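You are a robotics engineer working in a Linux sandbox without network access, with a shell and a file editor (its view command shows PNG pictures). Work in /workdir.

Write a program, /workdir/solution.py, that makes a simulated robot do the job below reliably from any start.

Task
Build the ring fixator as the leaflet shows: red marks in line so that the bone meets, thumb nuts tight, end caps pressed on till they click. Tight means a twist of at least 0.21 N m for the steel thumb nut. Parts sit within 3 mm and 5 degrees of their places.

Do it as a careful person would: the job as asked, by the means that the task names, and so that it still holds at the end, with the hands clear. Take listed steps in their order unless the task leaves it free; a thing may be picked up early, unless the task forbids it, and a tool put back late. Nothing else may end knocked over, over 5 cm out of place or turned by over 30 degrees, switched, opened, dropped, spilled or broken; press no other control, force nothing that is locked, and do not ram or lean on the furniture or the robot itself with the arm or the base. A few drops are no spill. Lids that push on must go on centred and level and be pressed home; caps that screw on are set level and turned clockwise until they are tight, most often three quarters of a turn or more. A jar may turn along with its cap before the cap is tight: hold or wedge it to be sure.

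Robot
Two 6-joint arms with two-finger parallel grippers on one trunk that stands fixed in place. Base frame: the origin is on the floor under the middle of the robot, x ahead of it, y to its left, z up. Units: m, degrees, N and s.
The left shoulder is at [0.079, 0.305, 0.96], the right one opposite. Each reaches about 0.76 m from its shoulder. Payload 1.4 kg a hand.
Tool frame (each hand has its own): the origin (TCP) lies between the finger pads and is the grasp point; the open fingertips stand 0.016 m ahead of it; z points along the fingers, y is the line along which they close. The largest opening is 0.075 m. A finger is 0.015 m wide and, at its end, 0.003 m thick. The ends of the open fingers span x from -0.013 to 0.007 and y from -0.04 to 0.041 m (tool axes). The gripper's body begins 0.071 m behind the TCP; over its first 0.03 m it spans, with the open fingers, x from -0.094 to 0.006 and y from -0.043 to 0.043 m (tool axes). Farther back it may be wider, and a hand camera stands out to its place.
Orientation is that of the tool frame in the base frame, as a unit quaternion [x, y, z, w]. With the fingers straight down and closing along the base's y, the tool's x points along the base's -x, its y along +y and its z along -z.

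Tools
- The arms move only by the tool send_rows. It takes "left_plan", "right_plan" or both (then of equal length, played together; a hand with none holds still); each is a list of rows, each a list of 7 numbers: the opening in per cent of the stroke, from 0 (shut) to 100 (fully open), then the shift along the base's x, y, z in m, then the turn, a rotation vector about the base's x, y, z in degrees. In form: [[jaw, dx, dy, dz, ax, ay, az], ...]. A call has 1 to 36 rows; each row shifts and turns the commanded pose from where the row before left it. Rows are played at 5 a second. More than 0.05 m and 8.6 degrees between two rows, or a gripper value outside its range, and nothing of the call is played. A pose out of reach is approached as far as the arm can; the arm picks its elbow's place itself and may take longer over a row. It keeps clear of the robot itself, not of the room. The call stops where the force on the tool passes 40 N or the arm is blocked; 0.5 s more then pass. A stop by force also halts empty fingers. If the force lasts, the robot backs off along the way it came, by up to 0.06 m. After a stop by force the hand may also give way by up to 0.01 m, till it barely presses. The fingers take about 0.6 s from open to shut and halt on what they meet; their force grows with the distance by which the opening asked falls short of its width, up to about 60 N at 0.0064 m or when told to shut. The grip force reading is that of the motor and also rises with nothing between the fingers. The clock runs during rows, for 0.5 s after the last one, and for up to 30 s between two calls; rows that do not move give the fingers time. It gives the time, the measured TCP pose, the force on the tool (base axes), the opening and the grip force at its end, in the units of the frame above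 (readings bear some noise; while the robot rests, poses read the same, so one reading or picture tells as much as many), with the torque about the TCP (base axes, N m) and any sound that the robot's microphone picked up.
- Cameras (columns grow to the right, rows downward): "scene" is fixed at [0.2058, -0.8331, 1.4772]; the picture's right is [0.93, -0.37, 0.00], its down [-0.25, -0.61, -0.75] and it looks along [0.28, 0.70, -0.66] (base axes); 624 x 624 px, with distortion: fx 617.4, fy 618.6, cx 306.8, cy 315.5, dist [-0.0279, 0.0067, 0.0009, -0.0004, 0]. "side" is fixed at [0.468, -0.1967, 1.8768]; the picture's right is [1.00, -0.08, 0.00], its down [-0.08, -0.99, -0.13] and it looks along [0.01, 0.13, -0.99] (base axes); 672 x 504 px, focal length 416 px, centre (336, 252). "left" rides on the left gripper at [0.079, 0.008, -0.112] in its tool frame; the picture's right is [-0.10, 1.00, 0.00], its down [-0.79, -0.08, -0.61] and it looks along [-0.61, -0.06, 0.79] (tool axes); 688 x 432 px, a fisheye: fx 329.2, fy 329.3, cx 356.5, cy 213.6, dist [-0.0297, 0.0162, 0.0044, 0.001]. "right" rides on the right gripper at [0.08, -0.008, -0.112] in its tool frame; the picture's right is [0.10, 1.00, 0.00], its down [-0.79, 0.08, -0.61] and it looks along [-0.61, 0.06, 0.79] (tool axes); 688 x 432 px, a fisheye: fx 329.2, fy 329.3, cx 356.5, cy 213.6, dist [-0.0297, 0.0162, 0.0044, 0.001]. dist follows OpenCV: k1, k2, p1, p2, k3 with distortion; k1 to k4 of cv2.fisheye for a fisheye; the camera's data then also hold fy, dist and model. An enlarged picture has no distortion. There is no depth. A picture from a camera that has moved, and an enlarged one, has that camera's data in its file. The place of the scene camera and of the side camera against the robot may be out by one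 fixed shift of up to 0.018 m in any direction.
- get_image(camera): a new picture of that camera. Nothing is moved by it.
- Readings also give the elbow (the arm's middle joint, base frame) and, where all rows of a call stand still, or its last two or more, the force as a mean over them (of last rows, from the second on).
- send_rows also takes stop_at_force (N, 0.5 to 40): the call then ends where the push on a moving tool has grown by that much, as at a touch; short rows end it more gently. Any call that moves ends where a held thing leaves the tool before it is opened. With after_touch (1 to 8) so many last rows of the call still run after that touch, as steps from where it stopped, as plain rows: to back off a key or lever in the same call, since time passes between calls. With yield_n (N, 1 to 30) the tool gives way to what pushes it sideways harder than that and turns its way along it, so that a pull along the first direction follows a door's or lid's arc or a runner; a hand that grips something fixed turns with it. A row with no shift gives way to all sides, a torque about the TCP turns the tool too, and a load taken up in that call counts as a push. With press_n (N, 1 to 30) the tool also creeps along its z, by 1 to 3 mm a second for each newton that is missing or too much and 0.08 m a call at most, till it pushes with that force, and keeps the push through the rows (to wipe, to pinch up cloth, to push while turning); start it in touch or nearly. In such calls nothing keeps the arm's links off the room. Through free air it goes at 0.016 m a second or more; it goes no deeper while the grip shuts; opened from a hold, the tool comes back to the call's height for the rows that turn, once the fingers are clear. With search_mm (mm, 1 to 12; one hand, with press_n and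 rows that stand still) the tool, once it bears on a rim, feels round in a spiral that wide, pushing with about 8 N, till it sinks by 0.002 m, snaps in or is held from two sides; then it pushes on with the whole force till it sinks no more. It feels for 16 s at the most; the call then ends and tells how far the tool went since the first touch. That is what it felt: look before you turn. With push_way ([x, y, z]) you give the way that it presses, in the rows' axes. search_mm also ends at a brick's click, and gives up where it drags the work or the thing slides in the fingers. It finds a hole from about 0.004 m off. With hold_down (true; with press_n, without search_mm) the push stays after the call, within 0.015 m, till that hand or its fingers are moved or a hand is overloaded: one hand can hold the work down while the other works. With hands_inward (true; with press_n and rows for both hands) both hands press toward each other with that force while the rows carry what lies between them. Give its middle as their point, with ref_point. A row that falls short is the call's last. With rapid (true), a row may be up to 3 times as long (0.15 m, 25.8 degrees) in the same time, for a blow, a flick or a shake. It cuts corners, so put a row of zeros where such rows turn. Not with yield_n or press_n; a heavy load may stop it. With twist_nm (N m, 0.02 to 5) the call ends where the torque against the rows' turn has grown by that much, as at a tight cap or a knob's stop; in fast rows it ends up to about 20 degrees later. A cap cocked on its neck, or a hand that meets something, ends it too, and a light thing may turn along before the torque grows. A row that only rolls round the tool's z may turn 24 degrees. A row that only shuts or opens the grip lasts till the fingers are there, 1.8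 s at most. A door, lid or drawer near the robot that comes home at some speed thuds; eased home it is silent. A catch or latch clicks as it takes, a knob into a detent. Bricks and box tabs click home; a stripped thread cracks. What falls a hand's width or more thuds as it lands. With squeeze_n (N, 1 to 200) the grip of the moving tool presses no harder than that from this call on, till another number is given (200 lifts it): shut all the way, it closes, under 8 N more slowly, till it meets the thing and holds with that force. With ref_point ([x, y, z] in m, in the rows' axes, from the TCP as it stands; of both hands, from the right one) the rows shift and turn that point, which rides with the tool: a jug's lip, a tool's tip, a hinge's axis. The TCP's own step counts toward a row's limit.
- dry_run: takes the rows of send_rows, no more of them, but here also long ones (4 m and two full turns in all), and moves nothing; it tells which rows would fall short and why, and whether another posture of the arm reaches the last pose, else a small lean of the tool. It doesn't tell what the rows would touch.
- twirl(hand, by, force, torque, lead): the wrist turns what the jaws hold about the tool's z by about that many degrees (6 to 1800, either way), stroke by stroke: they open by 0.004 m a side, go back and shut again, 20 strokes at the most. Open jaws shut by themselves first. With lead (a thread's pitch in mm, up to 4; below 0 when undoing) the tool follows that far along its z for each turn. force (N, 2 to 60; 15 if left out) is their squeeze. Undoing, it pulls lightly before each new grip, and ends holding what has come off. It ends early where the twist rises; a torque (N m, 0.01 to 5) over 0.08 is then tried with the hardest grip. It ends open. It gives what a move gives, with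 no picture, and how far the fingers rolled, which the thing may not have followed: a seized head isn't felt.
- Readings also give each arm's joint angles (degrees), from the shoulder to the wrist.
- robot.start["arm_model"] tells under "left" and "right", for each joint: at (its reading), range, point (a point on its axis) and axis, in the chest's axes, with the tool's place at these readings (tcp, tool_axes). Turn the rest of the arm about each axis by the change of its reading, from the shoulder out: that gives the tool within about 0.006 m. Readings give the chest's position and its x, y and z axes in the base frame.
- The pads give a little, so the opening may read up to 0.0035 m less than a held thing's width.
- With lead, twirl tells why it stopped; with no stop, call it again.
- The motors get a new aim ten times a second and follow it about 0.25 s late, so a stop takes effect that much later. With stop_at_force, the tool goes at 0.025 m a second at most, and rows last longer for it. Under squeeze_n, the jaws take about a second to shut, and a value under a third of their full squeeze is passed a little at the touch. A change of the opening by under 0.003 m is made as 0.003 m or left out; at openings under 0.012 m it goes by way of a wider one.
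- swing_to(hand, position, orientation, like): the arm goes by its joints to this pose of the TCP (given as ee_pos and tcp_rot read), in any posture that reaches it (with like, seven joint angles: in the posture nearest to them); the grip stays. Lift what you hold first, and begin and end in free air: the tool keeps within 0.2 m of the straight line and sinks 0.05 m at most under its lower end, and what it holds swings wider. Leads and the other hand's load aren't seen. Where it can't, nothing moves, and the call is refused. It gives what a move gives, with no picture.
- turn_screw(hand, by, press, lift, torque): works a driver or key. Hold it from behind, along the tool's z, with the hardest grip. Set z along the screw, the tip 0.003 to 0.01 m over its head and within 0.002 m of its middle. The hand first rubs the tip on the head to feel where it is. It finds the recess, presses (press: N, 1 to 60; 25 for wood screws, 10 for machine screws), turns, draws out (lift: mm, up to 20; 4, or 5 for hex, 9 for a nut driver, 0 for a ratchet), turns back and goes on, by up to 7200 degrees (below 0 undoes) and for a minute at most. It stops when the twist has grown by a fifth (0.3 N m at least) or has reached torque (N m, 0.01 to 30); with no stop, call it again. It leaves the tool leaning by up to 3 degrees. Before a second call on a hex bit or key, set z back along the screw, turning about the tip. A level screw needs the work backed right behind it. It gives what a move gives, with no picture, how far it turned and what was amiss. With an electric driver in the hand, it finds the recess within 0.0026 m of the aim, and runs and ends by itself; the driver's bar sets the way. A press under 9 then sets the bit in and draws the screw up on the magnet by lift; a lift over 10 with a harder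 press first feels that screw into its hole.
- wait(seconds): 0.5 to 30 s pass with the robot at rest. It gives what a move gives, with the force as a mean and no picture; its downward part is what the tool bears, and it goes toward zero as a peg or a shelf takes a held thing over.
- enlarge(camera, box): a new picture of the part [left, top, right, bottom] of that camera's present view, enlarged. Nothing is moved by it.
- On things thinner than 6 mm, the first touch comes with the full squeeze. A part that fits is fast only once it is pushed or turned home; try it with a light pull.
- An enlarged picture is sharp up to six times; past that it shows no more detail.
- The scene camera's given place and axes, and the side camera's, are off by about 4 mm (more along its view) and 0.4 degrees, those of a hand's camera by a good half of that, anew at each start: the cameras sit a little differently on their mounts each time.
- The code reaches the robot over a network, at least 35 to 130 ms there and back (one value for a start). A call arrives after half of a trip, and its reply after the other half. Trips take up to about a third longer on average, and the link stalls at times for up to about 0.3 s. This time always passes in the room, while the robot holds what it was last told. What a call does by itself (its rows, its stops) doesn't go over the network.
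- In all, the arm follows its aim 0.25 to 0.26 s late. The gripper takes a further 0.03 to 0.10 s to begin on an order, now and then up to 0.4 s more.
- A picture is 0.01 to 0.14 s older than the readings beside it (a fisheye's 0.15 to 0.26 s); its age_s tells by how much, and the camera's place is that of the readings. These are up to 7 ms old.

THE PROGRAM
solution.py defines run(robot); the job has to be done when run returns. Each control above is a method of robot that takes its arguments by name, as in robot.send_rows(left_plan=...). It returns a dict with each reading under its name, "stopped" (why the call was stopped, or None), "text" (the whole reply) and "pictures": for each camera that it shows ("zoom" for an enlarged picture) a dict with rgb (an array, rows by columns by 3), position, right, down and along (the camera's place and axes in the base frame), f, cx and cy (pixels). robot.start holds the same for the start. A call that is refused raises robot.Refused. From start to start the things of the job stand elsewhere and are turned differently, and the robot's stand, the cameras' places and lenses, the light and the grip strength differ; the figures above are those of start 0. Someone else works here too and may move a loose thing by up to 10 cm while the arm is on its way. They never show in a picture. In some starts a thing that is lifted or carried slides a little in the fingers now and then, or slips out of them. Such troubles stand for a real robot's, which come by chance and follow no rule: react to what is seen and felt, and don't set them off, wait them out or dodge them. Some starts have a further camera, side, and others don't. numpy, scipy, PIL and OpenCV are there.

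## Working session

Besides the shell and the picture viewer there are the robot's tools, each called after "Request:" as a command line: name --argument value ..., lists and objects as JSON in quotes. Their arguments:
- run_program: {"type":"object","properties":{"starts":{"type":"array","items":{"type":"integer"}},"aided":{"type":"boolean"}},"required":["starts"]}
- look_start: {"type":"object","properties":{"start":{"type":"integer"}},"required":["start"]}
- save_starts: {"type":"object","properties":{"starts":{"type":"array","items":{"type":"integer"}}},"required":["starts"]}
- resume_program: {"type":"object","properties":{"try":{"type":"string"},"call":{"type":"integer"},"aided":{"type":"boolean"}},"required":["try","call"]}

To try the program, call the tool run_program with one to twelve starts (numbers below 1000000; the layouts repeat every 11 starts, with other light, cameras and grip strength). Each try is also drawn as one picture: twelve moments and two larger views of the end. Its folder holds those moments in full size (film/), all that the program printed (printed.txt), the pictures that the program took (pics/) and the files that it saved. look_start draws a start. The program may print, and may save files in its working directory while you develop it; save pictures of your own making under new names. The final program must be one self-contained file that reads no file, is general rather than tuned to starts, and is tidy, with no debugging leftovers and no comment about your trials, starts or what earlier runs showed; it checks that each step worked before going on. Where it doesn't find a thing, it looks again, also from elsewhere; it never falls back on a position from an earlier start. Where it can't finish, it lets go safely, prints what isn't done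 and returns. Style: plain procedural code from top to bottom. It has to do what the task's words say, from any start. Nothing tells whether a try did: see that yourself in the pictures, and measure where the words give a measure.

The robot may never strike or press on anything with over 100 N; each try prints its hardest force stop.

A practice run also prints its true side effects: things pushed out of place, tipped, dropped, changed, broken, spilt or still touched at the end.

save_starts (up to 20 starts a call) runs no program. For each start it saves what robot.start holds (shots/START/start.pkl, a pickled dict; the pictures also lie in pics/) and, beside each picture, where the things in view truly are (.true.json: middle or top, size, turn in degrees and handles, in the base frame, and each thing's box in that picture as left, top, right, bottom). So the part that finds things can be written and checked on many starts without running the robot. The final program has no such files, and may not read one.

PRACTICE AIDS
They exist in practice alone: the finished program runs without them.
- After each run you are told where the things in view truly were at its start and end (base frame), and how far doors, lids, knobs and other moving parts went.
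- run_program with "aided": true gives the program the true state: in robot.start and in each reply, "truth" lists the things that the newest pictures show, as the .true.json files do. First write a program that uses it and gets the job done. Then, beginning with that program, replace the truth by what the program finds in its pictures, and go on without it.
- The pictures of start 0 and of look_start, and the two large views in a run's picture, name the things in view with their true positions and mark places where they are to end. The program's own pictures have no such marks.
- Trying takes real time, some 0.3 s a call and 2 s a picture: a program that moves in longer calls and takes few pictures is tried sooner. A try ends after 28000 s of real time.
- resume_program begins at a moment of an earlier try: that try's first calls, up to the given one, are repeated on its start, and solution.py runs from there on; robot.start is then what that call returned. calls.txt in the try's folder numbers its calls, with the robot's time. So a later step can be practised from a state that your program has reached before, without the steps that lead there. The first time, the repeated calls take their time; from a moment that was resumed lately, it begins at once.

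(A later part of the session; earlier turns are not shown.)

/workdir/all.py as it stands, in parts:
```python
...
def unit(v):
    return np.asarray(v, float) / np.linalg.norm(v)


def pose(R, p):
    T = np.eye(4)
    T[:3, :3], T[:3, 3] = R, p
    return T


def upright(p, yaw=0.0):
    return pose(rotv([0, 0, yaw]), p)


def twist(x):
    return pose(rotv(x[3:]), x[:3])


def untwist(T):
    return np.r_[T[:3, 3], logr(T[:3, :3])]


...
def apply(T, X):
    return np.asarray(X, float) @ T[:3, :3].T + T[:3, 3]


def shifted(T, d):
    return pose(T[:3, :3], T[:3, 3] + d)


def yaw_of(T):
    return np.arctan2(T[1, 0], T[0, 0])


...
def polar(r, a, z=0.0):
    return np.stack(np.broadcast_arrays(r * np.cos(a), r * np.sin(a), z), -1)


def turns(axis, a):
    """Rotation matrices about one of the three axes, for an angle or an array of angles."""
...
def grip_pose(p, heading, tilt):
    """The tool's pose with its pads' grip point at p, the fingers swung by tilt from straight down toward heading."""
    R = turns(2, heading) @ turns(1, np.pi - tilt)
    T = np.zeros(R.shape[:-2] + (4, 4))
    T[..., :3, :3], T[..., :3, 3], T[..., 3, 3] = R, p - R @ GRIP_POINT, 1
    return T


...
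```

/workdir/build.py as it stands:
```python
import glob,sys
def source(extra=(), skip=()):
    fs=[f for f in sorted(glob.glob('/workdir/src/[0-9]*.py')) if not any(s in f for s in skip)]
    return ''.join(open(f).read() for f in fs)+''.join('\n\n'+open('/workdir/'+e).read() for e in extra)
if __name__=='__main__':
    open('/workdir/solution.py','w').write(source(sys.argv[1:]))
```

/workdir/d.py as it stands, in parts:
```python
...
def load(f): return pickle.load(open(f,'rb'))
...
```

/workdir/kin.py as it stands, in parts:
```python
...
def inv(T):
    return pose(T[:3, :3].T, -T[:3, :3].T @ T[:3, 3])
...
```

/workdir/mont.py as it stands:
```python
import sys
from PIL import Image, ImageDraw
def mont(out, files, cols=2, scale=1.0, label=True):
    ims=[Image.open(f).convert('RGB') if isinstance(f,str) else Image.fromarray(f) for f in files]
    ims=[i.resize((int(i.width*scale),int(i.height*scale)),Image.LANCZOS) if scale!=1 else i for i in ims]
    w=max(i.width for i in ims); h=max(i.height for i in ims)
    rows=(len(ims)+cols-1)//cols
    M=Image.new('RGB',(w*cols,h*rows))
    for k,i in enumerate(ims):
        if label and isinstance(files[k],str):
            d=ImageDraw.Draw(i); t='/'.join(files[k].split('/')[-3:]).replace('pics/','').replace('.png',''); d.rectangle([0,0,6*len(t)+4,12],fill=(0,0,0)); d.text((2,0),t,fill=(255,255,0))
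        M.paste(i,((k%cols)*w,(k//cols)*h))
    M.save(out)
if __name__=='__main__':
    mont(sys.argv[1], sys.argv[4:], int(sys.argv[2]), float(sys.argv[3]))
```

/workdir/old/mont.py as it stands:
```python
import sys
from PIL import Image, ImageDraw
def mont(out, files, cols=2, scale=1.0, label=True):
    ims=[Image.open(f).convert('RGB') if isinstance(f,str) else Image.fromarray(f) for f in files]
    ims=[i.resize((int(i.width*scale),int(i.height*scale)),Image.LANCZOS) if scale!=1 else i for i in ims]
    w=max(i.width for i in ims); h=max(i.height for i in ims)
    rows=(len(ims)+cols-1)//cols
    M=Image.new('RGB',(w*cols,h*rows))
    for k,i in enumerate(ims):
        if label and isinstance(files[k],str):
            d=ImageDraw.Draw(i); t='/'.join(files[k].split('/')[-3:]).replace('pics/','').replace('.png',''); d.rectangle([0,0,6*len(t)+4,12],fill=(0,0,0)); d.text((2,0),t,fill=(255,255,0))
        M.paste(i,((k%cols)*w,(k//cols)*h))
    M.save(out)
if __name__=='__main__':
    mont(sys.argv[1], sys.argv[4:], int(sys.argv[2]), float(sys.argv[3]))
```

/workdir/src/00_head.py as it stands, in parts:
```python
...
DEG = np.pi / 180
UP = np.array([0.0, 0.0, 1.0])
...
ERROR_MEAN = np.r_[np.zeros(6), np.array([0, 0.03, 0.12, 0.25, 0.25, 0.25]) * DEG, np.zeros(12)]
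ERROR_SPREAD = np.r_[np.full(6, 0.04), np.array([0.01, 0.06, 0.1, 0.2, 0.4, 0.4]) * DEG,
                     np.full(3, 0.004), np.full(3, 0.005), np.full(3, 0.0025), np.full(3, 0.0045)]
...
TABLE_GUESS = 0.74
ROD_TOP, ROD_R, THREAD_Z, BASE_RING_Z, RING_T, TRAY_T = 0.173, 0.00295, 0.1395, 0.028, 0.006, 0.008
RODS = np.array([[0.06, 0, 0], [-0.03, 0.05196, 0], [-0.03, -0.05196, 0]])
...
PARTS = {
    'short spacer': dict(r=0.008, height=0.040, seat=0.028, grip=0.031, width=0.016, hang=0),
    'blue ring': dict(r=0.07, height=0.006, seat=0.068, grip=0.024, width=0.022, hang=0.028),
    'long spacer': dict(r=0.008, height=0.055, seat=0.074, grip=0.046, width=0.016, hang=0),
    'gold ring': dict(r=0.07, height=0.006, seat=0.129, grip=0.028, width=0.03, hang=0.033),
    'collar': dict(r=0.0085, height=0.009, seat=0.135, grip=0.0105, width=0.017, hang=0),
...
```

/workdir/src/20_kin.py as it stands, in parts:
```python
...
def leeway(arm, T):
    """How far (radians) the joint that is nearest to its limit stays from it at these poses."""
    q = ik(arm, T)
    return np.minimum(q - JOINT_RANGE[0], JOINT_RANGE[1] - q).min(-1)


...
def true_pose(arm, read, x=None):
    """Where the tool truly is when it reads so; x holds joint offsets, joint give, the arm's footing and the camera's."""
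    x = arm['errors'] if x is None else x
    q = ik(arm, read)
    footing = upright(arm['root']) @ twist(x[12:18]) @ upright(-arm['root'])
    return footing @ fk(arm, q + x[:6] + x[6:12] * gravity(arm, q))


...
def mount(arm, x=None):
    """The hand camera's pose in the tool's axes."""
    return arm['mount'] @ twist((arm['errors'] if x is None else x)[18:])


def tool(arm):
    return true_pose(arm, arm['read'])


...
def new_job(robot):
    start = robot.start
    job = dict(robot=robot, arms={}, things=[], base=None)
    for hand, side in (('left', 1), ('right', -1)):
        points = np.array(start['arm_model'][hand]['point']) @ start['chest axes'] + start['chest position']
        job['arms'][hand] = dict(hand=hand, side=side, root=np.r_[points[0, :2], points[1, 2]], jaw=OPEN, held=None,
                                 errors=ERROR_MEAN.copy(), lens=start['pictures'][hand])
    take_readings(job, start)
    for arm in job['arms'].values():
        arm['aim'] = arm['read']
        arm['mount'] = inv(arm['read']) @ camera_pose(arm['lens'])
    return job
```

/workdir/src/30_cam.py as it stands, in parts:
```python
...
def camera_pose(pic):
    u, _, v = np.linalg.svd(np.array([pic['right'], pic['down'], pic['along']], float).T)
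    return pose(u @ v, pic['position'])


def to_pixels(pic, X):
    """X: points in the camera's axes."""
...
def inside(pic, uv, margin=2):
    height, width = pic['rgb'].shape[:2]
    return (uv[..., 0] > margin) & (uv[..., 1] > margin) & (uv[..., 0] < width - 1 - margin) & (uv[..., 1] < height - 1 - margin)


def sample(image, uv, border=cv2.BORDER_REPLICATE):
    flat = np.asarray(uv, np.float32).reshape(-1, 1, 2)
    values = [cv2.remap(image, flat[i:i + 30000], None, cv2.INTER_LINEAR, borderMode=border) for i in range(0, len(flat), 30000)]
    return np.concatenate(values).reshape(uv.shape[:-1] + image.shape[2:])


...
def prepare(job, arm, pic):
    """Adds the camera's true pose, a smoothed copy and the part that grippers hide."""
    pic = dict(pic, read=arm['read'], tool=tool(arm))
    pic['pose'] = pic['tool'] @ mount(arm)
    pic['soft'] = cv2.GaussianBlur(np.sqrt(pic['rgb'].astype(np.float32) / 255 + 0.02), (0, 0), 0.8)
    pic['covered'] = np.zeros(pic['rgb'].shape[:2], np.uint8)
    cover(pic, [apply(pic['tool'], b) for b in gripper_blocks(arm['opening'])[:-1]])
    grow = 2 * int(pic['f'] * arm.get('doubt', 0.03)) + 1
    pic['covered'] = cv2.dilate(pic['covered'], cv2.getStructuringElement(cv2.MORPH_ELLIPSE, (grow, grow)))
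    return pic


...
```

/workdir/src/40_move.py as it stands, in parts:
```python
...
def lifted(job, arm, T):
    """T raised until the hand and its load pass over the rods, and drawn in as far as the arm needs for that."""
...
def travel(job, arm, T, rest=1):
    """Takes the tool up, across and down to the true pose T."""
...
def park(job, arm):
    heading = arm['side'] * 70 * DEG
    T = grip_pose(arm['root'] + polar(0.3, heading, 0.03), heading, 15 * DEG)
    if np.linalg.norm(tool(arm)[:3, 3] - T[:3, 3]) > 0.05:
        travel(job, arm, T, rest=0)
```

```bash
cd /workdir/src && cat > 60_vis.py <<'E'


# ---------------------------------------------------------------- laying a model's edges on a picture
# A model is a function of the eye's place (in the model's axes) that gives points on its visible edges and their directions.

def image_edges(pic, C, edges):
    """The usable edge points of a model at C (in the camera's axes), their pixels and their normals there."""
    X, along = edges(inv(C)[:3, 3])
    uv = to_pixels(pic, apply(C, X))
    d = to_pixels(pic, apply(C, X + 1e-4 * along)) - uv
    d /= np.linalg.norm(d, axis=1)[:, None] + 1e-12
    keep = inside(pic, uv) & (apply(C, X)[:, 2] > 0.02) & (sample(pic['covered'], uv) == 0)
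    return X[keep], uv[keep], np.c_[-d[keep, 1], d[keep, 0]]


def nearest_edges(pic, uv, normals, half):
    """How far along each normal the likeliest edge within half pixels lies, and how strong it is."""
    steps = np.arange(-half - 2, half + 3)
    along = np.c_[normals[:, 1], -normals[:, 0]]
    profile = sum(sample(pic['soft'], (uv + k * along)[:, None] + steps[:, None] * normals[:, None]) for k in range(-2, 3))
    slope = np.linalg.norm(profile[:, 2:] - profile[:, :-2], axis=2) / 10
    a, b, c = slope[:, :-2], slope[:, 1:-1], slope[:, 2:]
    offsets = steps[2:-2] + np.clip(0.5 * (a - c) / np.minimum(a - 2 * b + c, -1e-9), -1, 1)
    score = np.where((b >= a) & (b > c) & (b > 0.004), np.sqrt(b) * np.exp(-0.5 * (offsets / (0.6 * half)) ** 2), 0)
    i, k = np.arange(len(uv)), score.argmax(1)
    return offsets[i, k], np.where(score[i, k] > 0, b[i, k], 0)


def fit(pics, T, edges, spread, halves=(12, 8, 5, 3, 2, 2), prior=None):
    """Refines the model's pose T, which is known to within spread of prior; also gives the share of its edges that were met."""
    prior, stiff = T if prior is None else prior, np.asarray(spread, float) ** -2
    for half in halves:
        rows = [np.zeros((0, 8))]
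        for pic in pics:
            C = inv(pic['pose']) @ T
            X, uv, normals = image_edges(pic, C, edges)
            if len(X):
                moves = [((to_pixels(pic, apply(C @ twist(e), X)) - uv) * normals).sum(1) / 1e-5 for e in np.eye(6) * 1e-5]
                rows.append(np.stack(moves + list(nearest_edges(pic, uv, normals, half)), 1))
        rows = np.vstack(rows)
        if len(rows) < 12:
            return T, 0.0
        J, off, strength, x = rows[:, :6], rows[:, 6], rows[:, 7], np.zeros(6)
        for scale in np.maximum(half * np.array([1, 0.6, 0.4, 0.3]), 0.6):
            w = np.minimum(strength / 0.015, 1) / (1 + ((off - J @ x) / scale) ** 2) ** 2 / (1 + half / 3)
            x = np.linalg.solve(J.T @ (J * w[:, None]) + np.diag(stiff), J.T @ (w * off) + stiff * untwist(inv(T) @ prior))
        T = T @ twist(x)
    return T, np.mean((strength > 0) & (np.abs(off - J @ x) < 1.2))


def edge_field(image, floor=0.01):
    """The direction of the edge at each pixel as a doubled angle, of length one where the edge is clear."""
    gx, gy = cv2.Sobel(image, -1, 1, 0, scale=0.125), cv2.Sobel(image, -1, 0, 1, scale=0.125)
    xx, yy, xy = (gx * gx).sum(2), (gy * gy).sum(2), (gx * gy).sum(2)
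    return cv2.GaussianBlur(np.dstack([xx - yy, 2 * xy]), (0, 0), 1) / (cv2.GaussianBlur(xx + yy, (0, 0), 1)[..., None] + floor ** 2)


def slide(pic, T, edges, reach, scales=(1,), blur=1.5):
    """Shifts the model across the picture, by up to reach pixels, to where its edges agree best; also gives that agreement."""
    C = inv(pic['pose']) @ T
    X, uv, normals = image_edges(pic, C, edges)
    if len(X) < 12:
        return T, 0.0
    if 'field' not in pic:
        pic['field'] = edge_field(pic['soft']) * (pic['covered'] == 0)[..., None]
    pad, size = reach + 120, 2 * reach + 1
    field = cv2.copyMakeBorder(cv2.GaussianBlur(pic['field'], (0, 0), blur), pad, pad, pad, pad, cv2.BORDER_CONSTANT)
    doubled = np.float32(np.c_[normals[:, 0] ** 2 - normals[:, 1] ** 2, 2 * normals[:, 0] * normals[:, 1]])
    middle = apply(C, X.mean(0))
    centre, best = to_pixels(pic, middle), (-np.inf,)
    for scale in scales:
        corners = np.rint(centre + (uv - centre) * scale).astype(int) + pad - reach
        scores = sum(field[v:v + size, u:u + size] @ d for (u, v), d in zip(corners, doubled)) / len(uv)
        best = max(best, (scores.max(), scale) + np.unravel_index(scores.argmax(), scores.shape))
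    score, scale, v, u = best
    moved = middle
    for _ in range(4):
        miss = centre + [u - reach, v - reach] - to_pixels(pic, moved)
        moved = unit(moved + np.r_[miss, 0] * moved[2] / pic['f']) * np.linalg.norm(middle) / scale
    return pic['pose'] @ shifted(C, moved - middle), score


def top_view(pic, centre, half, cell):
    """The picture as seen from above on the level plane through centre: the places, their colours and which are in view."""
    axis = np.arange(-half, half + cell / 2, cell)
    X = centre + np.stack(np.meshgrid(axis, axis, 0), -1)[:, :, 0]
    C = apply(inv(pic['pose']), X)
    uv = to_pixels(pic, C)
    return X, sample(pic['soft'], uv), inside(pic, uv) & (C[..., 2] > 0.03) & (sample(pic['covered'], uv) == 0)


def colour_names(soft):
    """For colours taken from a picture's smoothed copy: which are red, orange, gold, green, blue, dark or pale."""
    hsv = cv2.cvtColor(np.float32(soft ** 2 - 0.02).clip(0, 1).reshape(-1, 1, 3), cv2.COLOR_RGB2HSV).reshape(soft.shape)
    hue, rich, light = hsv[..., 0], hsv[..., 1], hsv[..., 2]
    return dict(red=((hue < 16) | (hue > 335)) & (rich > 0.45) & (light > 0.3),
                orange=(hue > 16) & (hue < 42) & (rich > 0.55) & (light > 0.35),
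                gold=(hue > 32) & (hue < 66) & (rich > 0.45) & (light > 0.35),
                green=(hue > 105) & (hue < 175) & (rich > 0.45) & (light > 0.1),
                blue=(hue > 195) & (hue < 250) & (rich > 0.45) & (light > 0.25),
                dark=(light < 0.42) & (rich * light < 0.13), pale=(light > 0.42) & (rich < 0.22))
E
cat > 55_models.py <<'E'


# ---------------------------------------------------------------- the parts' edges

def circle(r, z, n, centre=np.zeros(3), eye=None, side=1, least=0.0):
    """With an eye, only the arc whose outer (side 1) or inner (side -1) wall faces it."""
    a = (np.arange(n) + 0.5) * 2 * np.pi / n
    X = centre + polar(r, a, z)
    keep = slice(None) if eye is None else side * ((eye - X) * polar(1, a)).sum(1) > least * np.linalg.norm(eye - X, axis=1)
    return X[keep], polar(1, a + np.pi / 2)[keep]


def segment(a, b, n):
    a, b = np.asarray(a, float), np.asarray(b, float)
    return a + ((np.arange(n) + 0.5) / n)[:, None] * (b - a), np.tile(unit(b - a), (n, 1))


def join(parts):
    return np.vstack([p[0] for p in parts]), np.vstack([p[1] for p in parts])


def flanks(r, z0, z1, n, eye, centre=np.zeros(3)):
    d = eye - centre
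    toward, aside = np.arctan2(d[1], d[0]), np.arccos(min(r / np.hypot(d[0], d[1]), 1))
    return join([segment(centre + polar(r, a, z0), centre + polar(r, a, z1), n) for a in (toward - aside, toward + aside)])


def tube(r, z0, z1, eye, bore=0.0):
    parts = [flanks(r, z0, z1, max(6, int((z1 - z0) / 0.0012)), eye)]
    for z, facing in ((z0, eye[2] < z0), (z1, eye[2] > z1)):
        parts.append(circle(r, z, 40, eye=None if facing else eye))
    if bore and eye[2] > z1 + 0.1 * np.linalg.norm(eye):
        parts.append(circle(bore, z1, 20))
    return join(parts)


def ring_edges(eye, z=RING_T):
    """z: the height of the ring's upper face."""
    parts = []
    for r, side in ((0.07, 1), (0.0499, -1)):
        parts += [circle(r, z, 120), circle(r, z - RING_T, 120, eye=eye, side=side, least=0.2)]
    for a in range(15, 360, 15):
        if a % 90 and a not in (30, 150, 210, 330):
            parts.append(circle(0.0037 if a % 120 == 0 else 0.00172, z, 8, polar(0.06, a * DEG)))
    parts += [segment([-0.051, y, z], [-0.069, y, z], 10) for y in (-0.007, 0.007)]
    return join(parts)


def rod_edges(eye, rod, above=BASE_RING_Z):
    parts = [flanks(ROD_R, above, ROD_TOP - 0.001, max(6, int((ROD_TOP - above) / 0.003)), eye, rod),
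             circle(0.002, ROD_TOP, 12, rod, None if eye[2] > ROD_TOP else eye)]
    if above < THREAD_Z:
        parts.append(circle(ROD_R, THREAD_Z, 16, rod, eye))
    return join(parts)


def base_edges(eye):
    corners = np.array([[1, 1, 1], [-1, 1, 1], [-1, -1, 1], [1, -1, 1]]) * [0.0838, 0.0892, 0.0115]
    return join([ring_edges(eye, BASE_RING_Z)] + [segment(corners[i], corners[i - 1], 20) for i in range(4)]
                + [rod_edges(eye, rod) for rod in RODS])


def part_edges(kind):
    part = PARTS[kind]
    if 'ring' in kind:
        return ring_edges
    if kind == 'thumb nut':
        return lambda eye: tube(part['r'], 0.004, part['height'], eye, 0.0032)
    return lambda eye: tube(part['r'], 0, part['height'], eye, 0.0035)
E
cat > 65_find.py <<'E'


# ---------------------------------------------------------------- finding the base and learning the arms' errors

def view_pose(target, heading, steep, distance, below, roll=0.0):
    """A tool pose from which the camera looks down at target at that steepness and sees it so far below the fingers."""
    R = grip_pose(np.zeros(3), heading, (90 - steep + below - 37.6) * DEG)[:3, :3] @ turns(2, roll * DEG)
    eye = target - distance * polar(np.cos(steep * DEG), heading, -np.sin(steep * DEG))
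    return pose(R, eye - R @ [0.079, 0, -0.112])


def bearing(arm, p):
    return np.arctan2(*(p - arm['root'])[1::-1])


def find_ring(pic, colour, centre, half, scales):
    """The best ring of that colour on the level plane through centre: its upper face's pose, turned by its red mark, or None."""
    cell = 0.002
    X, view, seen = top_view(pic, centre, half, cell)
    names = colour_names(view)
    field = edge_field(view, 0.02) * cv2.erode(np.uint8(seen), np.ones((5, 5)))[..., None]
    x, y = np.meshgrid(*[np.arange(-48, 49) * cell] * 2)
    r, a, best = np.hypot(x, y), np.arctan2(y, x), (0.25, None)
    for scale in scales:
        rims = sum(np.exp(-0.5 * ((r - scale * s) / 0.0025) ** 2) for s in (0.05, 0.07))
        band = np.float32(np.abs(r - scale * 0.06) < 0.007)
        edges = sum(cv2.filter2D(field[..., i], -1, np.float32(rims * f(2 * a) / rims.sum())) for i, f in enumerate((np.cos, np.sin)))
        scores = edges * cv2.filter2D(np.float32(names[colour] & seen), -1, band / band.sum())
        i = np.unravel_index(scores.argmax(), scores.shape)
        if scores[i] > best[0]:
            best = scores[i], X[i], scale
    if best[1] is None:
        return None
    _, middle, scale = best
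    mark = X[names['red'] & seen & (np.abs(np.linalg.norm(X - middle, axis=2) - scale * 0.06) < 0.012)]
    if len(mark) < 8:
        return None
    away = middle - np.median(mark, axis=0)
    eye = pic['pose'][:3, 3]
    return upright(eye + (middle - eye) / scale, np.arctan2(away[1], away[0]))


def base_outline(base):
    return apply(base, np.vstack([polar(0.085, np.arange(8) * np.pi / 4, 0.02), RODS + UP * ROD_TOP]))


def sight_base(pic, guess, reach):
    """The bare base's pose as this picture shows it, or None."""
    found, _ = slide(pic, guess, base_edges, reach, (0.96, 0.98, 1, 1.02, 1.04), 2.5)
    found, share = fit([pic], found, base_edges, [0.01] * 3 + [0.05] * 3, (24, 16, 12, 12, 8, 8, 5, 3, 2, 2))
    return found if share > 0.6 else None


def learn_errors(job, arm, sightings, base_is_known):
    """Fits the arm's errors, and if need be the base's place, to sightings of the base: (reading, base in the camera's axes)."""
    guess = job['base']

    def base_of(x):
        return guess if base_is_known else guess @ upright(x[24:27], x[27])

    def misses(x):
        rows = [untwist(inv(true_pose(arm, read, x[:24])) @ base_of(x) @ inv(C) @ inv(mount(arm, x[:24]))) for read, C in sightings]
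        rows = np.array(rows) / ([0.0004] * 3 + [0.002] * 3)
        rows /= (1 + (rows ** 2).sum(1, keepdims=True) / 30) ** 0.25
        return np.r_[rows.ravel(), (x[:24] - ERROR_MEAN) / ERROR_SPREAD, x[24:] / 0.1]

    x = least_squares(misses, np.r_[arm['errors'], np.zeros(4)], x_scale=0.001, max_nfev=15).x
    arm['errors'], job['base'] = x[:24], base_of(x)
    job['table'] = job['base'][2, 3]


def search_base(job, arm):
    """Looks over the table until the base shows, and gives its rough pose as the hand's camera has it."""
    for x, y in ((0.52, 0.04), (0.52, 0.25), (0.52, -0.2), (0.64, 0.0), (0.42, 0.0)):
        target = np.array([x, y, TABLE_GUESS + BASE_RING_Z])
        travel(job, arm, view_pose(target, 0.6 * bearing(arm, target), 55, 0.44, 16))
        ring = find_ring(photo(job, arm), 'dark', target, 0.36, (0.88, 0.94, 1, 1.06, 1.12))
        if ring is not None:
            return shifted(ring, -UP * BASE_RING_Z)
    raise Unfinished('the base is not in sight')


def calibrate(job, arm):
    """Looks at the base from all sides, and learns from that where the hand and its camera truly are."""
    base_is_known, sightings = job['base'] is not None, []
    if not base_is_known:
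        job['base'] = search_base(job, arm)
    for aside, steep, distance, below, roll in CALIBRATION_VIEWS:
        target = apply(job['base'], UP * 0.06)
        views = (view_pose(target, bearing(arm, target) + aside * DEG, steep, distance + back, below, roll) for back in np.arange(0, 0.2, 0.02))
        view = next((T for T in views if leeway(arm, T) > 8 * DEG), None)
        if view is None:
            continue
        travel(job, arm, lifted(job, arm, view), rest=2)
        guess = job['base']
        if len(sightings) < 2:
            ring = find_ring(photo(job, arm), 'dark', apply(guess, UP * BASE_RING_Z), 0.16, (0.92, 0.96, 1, 1.04, 1.08))
            guess = guess if ring is None else shifted(ring, -UP * BASE_RING_Z)
        pic = photo(job, arm, base_outline(guess))
        found = sight_base(pic, guess, 50)
        if found is not None:
            sightings.append((pic['read'], inv(pic['pose']) @ found))
            learn_errors(job, arm, sightings, base_is_known)
    if len(sightings) < 5:
        raise Unfinished('the base could not be seen well enough')
    arm['doubt'], arm['sightings'] = 0.012, sightings
E
python3 - <<'E'
s=open('00_head.py').read()
s+='''# Looks at the base: heading off the arm's own, steepness, distance, angle below the fingers, roll (degrees and m).
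CALIBRATION_VIEWS = ((0, 52, 0.33, 14, 0), (30, 48, 0.28, 12, 20), (55, 45, 0.27, 16, -15), (25, 28, 0.31, 20, 0),
                     (0, 22, 0.33, 20, 0), (-25, 28, 0.31, 20, 0), (-55, 45, 0.27, 16, 15), (-30, 48, 0.28, 12, -20),
                     (0, 62, 0.29, 10, 0), (0, 35, 0.42, 14, 0))


class Unfinished(Exception):
    """The job cannot go on."""
'''
open('00_head.py','w').write(s)
s=open('20_kin.py').read()
s=s.replace("things=[], base=None)","things=[], stands=[], base=None, table=TABLE_GUESS)").replace("errors=ERROR_MEAN.copy(), lens","errors=ERROR_MEAN.copy(), trim=np.zeros(3), load_depth=0.0, doubt=0.035,\n                                 lens")
open('20_kin.py','w').write(s)
s=open('30_cam.py').read()
s=s.replace("""    pic = dict(pic, read=arm['read'], tool=tool(arm))
""","""    pic = dict(pic, read=camera_pose(pic) @ inv(arm['mount']))
    pic['tool'] = true_pose(arm, pic['read'])
""").replace("arm.get('doubt', 0.03)","arm['doubt']")
open('30_cam.py','w').write(s)
E
cd /workdir && cat > dbg.py <<'E'
import pickle, time, copy, traceback
from PIL import Image
np.set_printoptions(precision=4, suppress=True, linewidth=200)
DBG = dict(n=0, log=[], npic=0, clock=0)
class Spy:
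    def __init__(s, robot): s._r = robot; s.start = robot.start; s.Refused = robot.Refused
    def __getattr__(s, name):
        f = getattr(s._r, name)
        def call(**kw):
            r = f(**kw); DBG['n'] += 1; DBG['clock'] = r.get('clock', DBG['clock'])
            DBG['log'].append((DBG['n'], name, kw, {k: v for k, v in r.items() if k not in ('pictures',)}))
            if 'truth' in r: DBG['truth'] = r['truth']
            if r.get('stopped'): print('  [%d] stopped: %s' % (DBG['n'], r['stopped']))
            for l in r.get('text', '').split('\n'):
                if l.split(':')[0] not in r and l.strip() and 'joints allow' not in l and name not in ('get_image', 'enlarge'): print('  [%d] %s' % (DBG['n'], l[:200]))
            for k in r:
                if 'sound' in k or 'heard' in k: print('  [%d] %s: %s' % (DBG['n'], k, r[k]))
            return r
        return call
def slim(job):
    j = {k: v for k, v in job.items() if k != 'robot'}; j = copy.deepcopy(j)
    for a in j['arms'].values(): a['lens'] = dict(a['lens'], rgb=np.zeros((432, 688, 0), np.uint8))
    return j
def keep(pic, tag, job=None, **extra):
    pickle.dump(({k: v for k, v in pic.items() if k not in ('soft', 'field')}, slim(job) if job else None, extra), open('p_%s.pkl' % tag, 'wb'))
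    Image.fromarray(pic['rgb']).save('p_%s.png' % tag, compress_level=1)
    return pic
def checkpoint(job, tag):
    pickle.dump((DBG['n'], slim(job)), open('ck_%s.pkl' % tag, 'wb')); print('checkpoint', tag, 'call', DBG['n'], 'clock', DBG['clock'])
def save_log(): pickle.dump(DBG['log'], open('log.pkl', 'wb'))
KIND={'short spacer':'short spacer','long spacer':'long spacer','blue fixator ring':'blue ring','gold fixator ring':'gold ring','steel collar':'collar','steel thumb nut':'thumb nut','end cap':'end cap'}
def truth_things(tr):
    out=[]; base=None
    for t in tr:
        c=np.array(t['centre'])
        if t['name']=='fixator base': base=upright([c[0],c[1],t['foot_top_z'][0]],(t['yaw']+90)*DEG); continue
        if t['name'] not in KIND: continue
        k=KIND[t['name']]; z=t['foot_top_z'][0]+PARTS[k]['hang']
        out.append(dict(kind=k,pose=upright([c[0],c[1],z],(t['yaw']+90)*DEG),placed=False))
    for k in ('thumb nut','end cap'):
        L=[t for t in out if t['kind']==k]; C=[t for t in out if t['kind']=='collar']
        if len(L)==2 and len(C)==3: out.append(dict(kind=k,pose=shifted(L[1]['pose'],C[2]['pose'][:3,3]-C[1]['pose'][:3,3]),placed=False))
    return base,out
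def calib_report(job, arm):
    rows = np.array([untwist(inv(true_pose(arm, read)) @ job['base'] @ inv(C) @ inv(mount(arm))) for read, C in arm['sightings']])
    x = arm['errors']
    print(arm['hand'], len(rows), 'rms', (rows.std(0) * ([1000] * 3 + [57.3] * 3)).round(2), 'off', (x[:6] / DEG).round(1), 'cam', (x[18:21] * 1000).round(1), 'base', job['base'][:3, 3], round(yaw_of(job['base']) / DEG, 2))
E
cat > e6.py <<'E'
def run(robot):
    job = new_job(Spy(robot)); L, R = job['arms']['left'], job['arms']['right']
    pickle.dump(robot.start.get('truth'), open('truth.pkl','wb'))
    global photo
    ph = photo; cnt=[0]
    def photo(job, arm, *a, **k):
        cnt[0]+=1; return keep(ph(job, arm, *a, **k), '%02d'%cnt[0], job, hand=arm['hand'])
    try:
        park(job, R)
        for arm in (L, R):
            calibrate(job, arm); calib_report(job, arm)
            B = job['base']
            for dy in (0.2, 0.38):
                t = apply(B, [0, arm['side']*dy, 0.02])
                travel(job, arm, lifted(job, arm, view_pose(t, bearing(arm, t), 55, 0.34, 16)))
                photo(job, arm); photo(job, arm, t + polar(0.12, np.arange(8)*np.pi/4))
            park(job, arm)
        checkpoint(job, 'cal')
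    except Exception: traceback.print_exc()
    save_log()
E
python3 build.py dbg.py e6.py && python3 -c "import solution"
```

```text
(no output)
```

Request:
run_program --starts '[7,3]' --aided true

```text
start 7: the program ran to its end; ended at 16 s after 11 calls; force stops 0; side effects: none; picture: runs/008_start7/film.png
truly, at the start (base frame, m): fixator base middle [0.483, -0.05, 0.826], turned -90.0 degrees; blue fixator ring middle [0.531, 0.146, 0.788], turned -6.0 degrees; gold fixator ring middle [0.464, -0.254, 0.786], turned -178.0 degrees; long spacer middle [0.471, 0.331, 0.775], turned -98.0 degrees; short spacer middle [0.478, 0.386, 0.768], turned -98.0 degrees; steel collar middle [0.501, -0.403, 0.752], turned -81.0 degrees; long spacer middle [0.525, 0.324, 0.775], turned -98.0 degrees; short spacer middle [0.533, 0.378, 0.768], turned -98.0 degrees; steel collar middle [0.555, -0.394, 0.752], turned -81.0 degrees; long spacer middle [0.58, 0.316, 0.775], turned -98.0 degrees; short spacer middle [0.587, 0.371, 0.768], turned -98.0 degrees; steel collar middle [0.61, -0.386, 0.752], turned -81.0 degrees; steel thumb nut middle [0.509, -0.452, 0.755], turned -81.0 degrees; end cap middle [0.517, -0.502, 0.756], turned -81.0 degrees; steel thumb nut middle [0.563, -0.444, 0.755], turned -81.0 degrees; end cap middle [0.571, -0.493, 0.756], turned -81.0 degrees
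truly, at the end (base frame, m): fixator base middle [0.483, -0.05, 0.826], turned -90.0 degrees; blue fixator ring middle [0.531, 0.146, 0.788], turned -6.0 degrees; gold fixator ring middle [0.464, -0.254, 0.786], turned -178.0 degrees; long spacer middle [0.471, 0.331, 0.775], turned -98.0 degrees; short spacer middle [0.478, 0.386, 0.768], turned -98.0 degrees; steel collar middle [0.501, -0.403, 0.752], turned -81.0 degrees; long spacer middle [0.525, 0.324, 0.775], turned -98.0 degrees; short spacer middle [0.533, 0.378, 0.768], turned -98.0 degrees; steel collar middle [0.555, -0.394, 0.752], turned -81.0 degrees; long spacer middle [0.58, 0.316, 0.775], turned -98.0 degrees; short spacer middle [0.587, 0.371, 0.768], turned -98.0 degrees; steel collar middle [0.61, -0.386, 0.752], turned -81.0 degrees; steel thumb nut middle [0.509, -0.452, 0.755], turned -81.0 degrees; end cap middle [0.517, -0.502, 0.756], turned -81.0 degrees; steel thumb nut middle [0.563, -0.444, 0.755], turned -81.0 degrees; end cap middle [0.571, -0.493, 0.756], turned -81.0 degrees
Traceback (most recent call last):
  File "solution.py", line 805, in run
    calibrate(job, arm); calib_report(job, arm)
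    ~~~~~~~~~^^^^^^^^^^
  File "solution.py", line 724, in calibrate
    job['base'] = search_base(job, arm)
                  ~~~~~~~~~~~^^^^^^^^^^
  File "solution.py", line 717, in search_base
    raise Unfinished('the base is not in sight')
<run_path>.Unfinished: the base is not in sight

start 3: the program ran to its end; ended at 16 s after 11 calls; force stops 0; side effects: none; picture: runs/008_start3/film.png
truly, at the start (base frame, m): fixator base middle [0.533, 0.0, 0.826], turned -90.0 degrees; blue fixator ring middle [0.601, 0.207, 0.788], turned -17.0 degrees; gold fixator ring middle [0.578, -0.231, 0.786], turned -172.0 degrees; long spacer middle [0.418, 0.349, 0.775], turned -75.0 degrees; short spacer middle [0.404, 0.402, 0.768], turned -75.0 degrees; steel collar middle [0.463, -0.381, 0.752], turned -84.0 degrees; long spacer middle [0.471, 0.363, 0.775], turned -75.0 degrees; short spacer middle [0.457, 0.416, 0.768], turned -75.0 degrees; steel collar middle [0.518, -0.375, 0.752], turned -84.0 degrees; long spacer middle [0.524, 0.378, 0.775], turned -75.0 degrees; short spacer middle [0.51, 0.431, 0.768], turned -75.0 degrees; steel collar middle [0.573, -0.37, 0.752], turned -84.0 degrees; steel thumb nut middle [0.468, -0.43, 0.755], turned -84.0 degrees; end cap middle [0.473, -0.48, 0.756], turned -84.0 degrees; steel thumb nut middle [0.523, -0.425, 0.755], turned -84.0 degrees; end cap middle [0.528, -0.475, 0.756], turned -84.0 degrees
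truly, at the end (base frame, m): fixator base middle [0.533, 0.0, 0.826], turned -90.0 degrees; blue fixator ring middle [0.601, 0.207, 0.788], turned -17.0 degrees; gold fixator ring middle [0.578, -0.231, 0.786], turned -172.0 degrees; long spacer middle [0.418, 0.349, 0.775], turned -75.0 degrees; short spacer middle [0.404, 0.402, 0.768], turned -75.0 degrees; steel collar middle [0.463, -0.381, 0.752], turned -84.0 degrees; long spacer middle [0.471, 0.363, 0.775], turned -75.0 degrees; short spacer middle [0.457, 0.416, 0.768], turned -75.0 degrees; steel collar middle [0.518, -0.375, 0.752], turned -84.0 degrees; long spacer middle [0.524, 0.378, 0.775], turned -75.0 degrees; short spacer middle [0.51, 0.431, 0.768], turned -75.0 degrees; steel collar middle [0.573, -0.37, 0.752], turned -84.0 degrees; steel thumb nut middle [0.468, -0.43, 0.755], turned -84.0 degrees; end cap middle [0.473, -0.48, 0.756], turned -84.0 degrees; steel thumb nut middle [0.523, -0.425, 0.755], turned -84.0 degrees; end cap middle [0.528, -0.475, 0.756], turned -84.0 degrees
Traceback (most recent call last):
  File "solution.py", line 805, in run
    calibrate(job, arm); calib_report(job, arm)
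    ~~~~~~~~~^^^^^^^^^^
  File "solution.py", line 724, in calibrate
    job['base'] = search_base(job, arm)
                  ~~~~~~~~~~~^^^^^^^^^^
  File "solution.py", line 717, in search_base
    raise Unfinished('the base is not in sight')
<run_path>.Unfinished: the base is not in sight
```

```bash
cd /workdir && cat >> d.py <<'E'
def lp(f):
    pic,job,extra=load(f)
    pic['soft']=cv2.GaussianBlur(np.sqrt(pic['rgb'].astype(np.float32)/255+0.02),(0,0),0.8)
    return pic,job,extra
def draw(pic,T,edges,im=None,col=(255,0,255),k=1):
    im=cv2.resize(pic['rgb'],None,fx=k,fy=k,interpolation=cv2.INTER_CUBIC) if im is None else im
    X,uv,n=image_edges(pic,inv(pic['pose'])@T,edges)
    for u,v in uv: cv2.circle(im,(int(round(((u+.5)*k-.5)*16)),int(round(((v+.5)*k-.5)*16))),14,col,-1,cv2.LINE_AA,4)
    return im
def outline(pic,im=None):
    im=pic['rgb'].copy() if im is None else im
    cv2.drawContours(im,cv2.findContours(pic['covered'],cv2.RETR_LIST,cv2.CHAIN_APPROX_NONE)[0],-1,(0,255,255),1); return im
def grid(ims,cols,f='tmp/m.png',scale=1):
    h=max(i.shape[0] for i in ims); w=max(i.shape[1] for i in ims); rows=-(-len(ims)//cols)
    o=np.zeros((rows*h,cols*w,3),np.uint8)
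    for k,i in enumerate(ims): o[k//cols*h:k//cols*h+i.shape[0],k%cols*w:k%cols*w+i.shape[1]]=i
    if scale!=1: o=cv2.resize(o,None,fx=scale,fy=scale,interpolation=cv2.INTER_AREA)
    Image.fromarray(o).save(f)
def unsoft(v): return np.uint8(np.clip(v**2-0.02,0,1)*255)
E
python3 - <<'E'
from d import *
ims=[]
for s in (7,3):
    pic,job,_=lp('runs/008_start%d/p_01.pkl'%s)
    X,v,seen=top_view(pic,np.array([.52,.04,.768]),0.36,0.002); n=colour_names(v)
    m=np.zeros(v.shape,np.uint8); m[n['dark']&seen]=(90,90,90); m[n['red']]=(255,0,0); m[n['blue']]=(0,0,255); m[n['gold']]=(255,255,0); m[n['green']]=(0,255,0); m[n['pale']]=255
    ims+=[outline(pic),np.hstack([unsoft(v),m])]
grid(ims,2)
E
```

```text
(no output)
```

View /workdir/tmp/m.png

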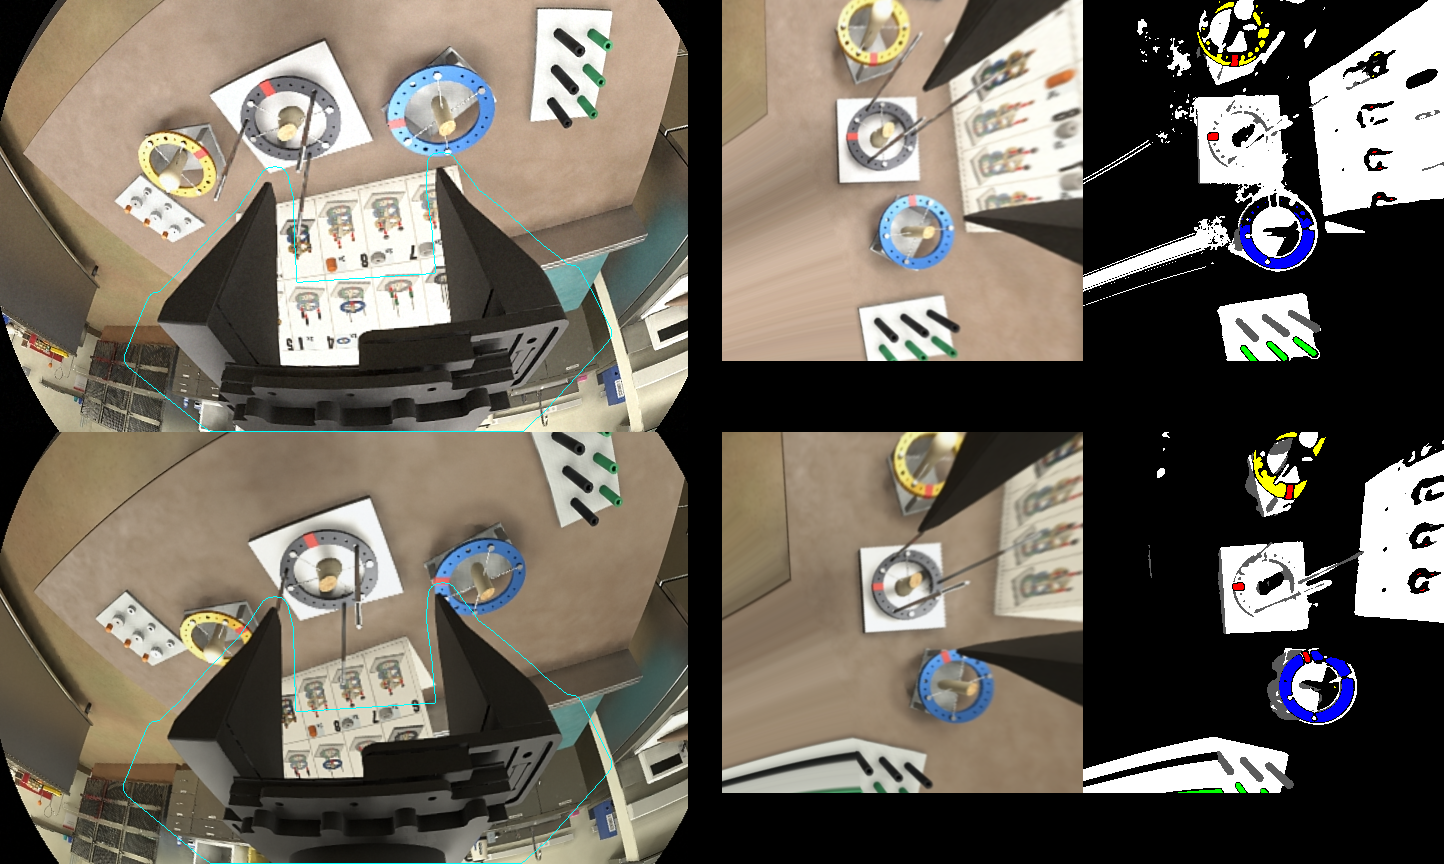

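```bash
cd /workdir && python3 - <<'E'
s=open('src/60_vis.py').read()
i=s.index("    return dict(red=")
s=s[:i]+'''    return dict(red=((hue < 15) | (hue > 330)) & (rich > 0.33) & (light > 0.3),
                orange=(hue > 16) & (hue < 45) & (rich > 0.55) & (light > 0.35),
                gold=(hue > 34) & (hue < 70) & (rich > 0.25) & (light > 0.35),
                green=(hue > 105) & (hue < 175) & (rich > 0.4) & (light > 0.1),
                blue=(hue > 185) & (hue < 250) & (rich > 0.33) & (light > 0.25),
                grey=(rich < 0.25) & (light < 0.8) | (light < 0.2))
'''
open('src/60_vis.py','w').write(s)
s=open('src/65_find.py').read().replace("'dark'","'grey'")
open('src/65_find.py','w').write(s)
E
python3 - <<'E'
from d import *
for s in (7,3):
  for i in range(1,6):
    pic,job,_=lp('runs/008_start%d/p_%02d.pkl'%(s,i)); t0=time.time()
    for c,z in (('grey',.768),('blue',.79),('gold',.788)):
        T=find_ring(pic,c,np.array([.52,.04,z]),0.36,(0.88,0.94,1,1.06,1.12))
        print(s,i,c,None if T is None else (T[:3,3],round(yaw_of(T)/DEG)),end=' | ')
    print('%.2f'%(time.time()-t0))
E
python3 build.py dbg.py e6.py
```

```text
7 1 grey (array([ 0.478, -0.05 ,  0.768]), -2) | 7 1 blue None | 7 1 gold (array([ 0.454, -0.244,  0.788]), -88) | 0.27
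7 2 grey (array([ 0.4807, -0.0536,  0.745 ]), 0) | 7 2 blue (array([0.5339, 0.1443, 0.7684]), 84) | 7 2 gold (array([ 0.4531, -0.2515,  0.7663]), -90) | 0.27
7 3 grey (array([ 0.488, -0.052,  0.768]), 0) | 7 3 blue (array([0.54 , 0.142, 0.79 ]), 82) | 7 3 gold (array([ 0.462, -0.254,  0.788]), -90) | 0.25
7 4 grey None | 7 4 blue None | 7 4 gold (array([ 0.4669, -0.2621,  0.7654]), -88) | 0.23
7 5 grey (array([ 0.488, -0.052,  0.768]), 0) | 7 5 blue (array([0.54 , 0.144, 0.79 ]), 82) | 7 5 gold (array([ 0.462, -0.252,  0.788]), -90) | 0.26
3 1 grey (array([ 0.53 , -0.016,  0.768]), -4) | 3 1 blue (array([0.608, 0.184, 0.79 ]), 67) | 3 1 gold None | 0.27
3 2 grey (array([ 0.52 , -0.004,  0.768]), -4) | 3 2 blue None | 3 2 gold (array([ 0.548, -0.226,  0.788]), -86) | 0.26
3 3 grey (array([ 0.546, -0.02 ,  0.768]), -4) | 3 3 blue (array([0.622, 0.18 , 0.79 ]), 70) | 3 3 gold (array([ 0.5627, -0.2434,  0.8063]), -85) | 0.25
3 4 grey None | 3 4 blue (array([0.64 , 0.192, 0.79 ]), 67) | 3 4 gold (array([ 0.5771, -0.2315,  0.8081]), -84) | 0.25
3 5 grey (array([ 0.54 , -0.02 ,  0.768]), -4) | 3 5 blue (array([0.618, 0.182, 0.79 ]), 70) | 3 5 gold (array([ 0.572, -0.252,  0.788]), -86) | 0.27
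```

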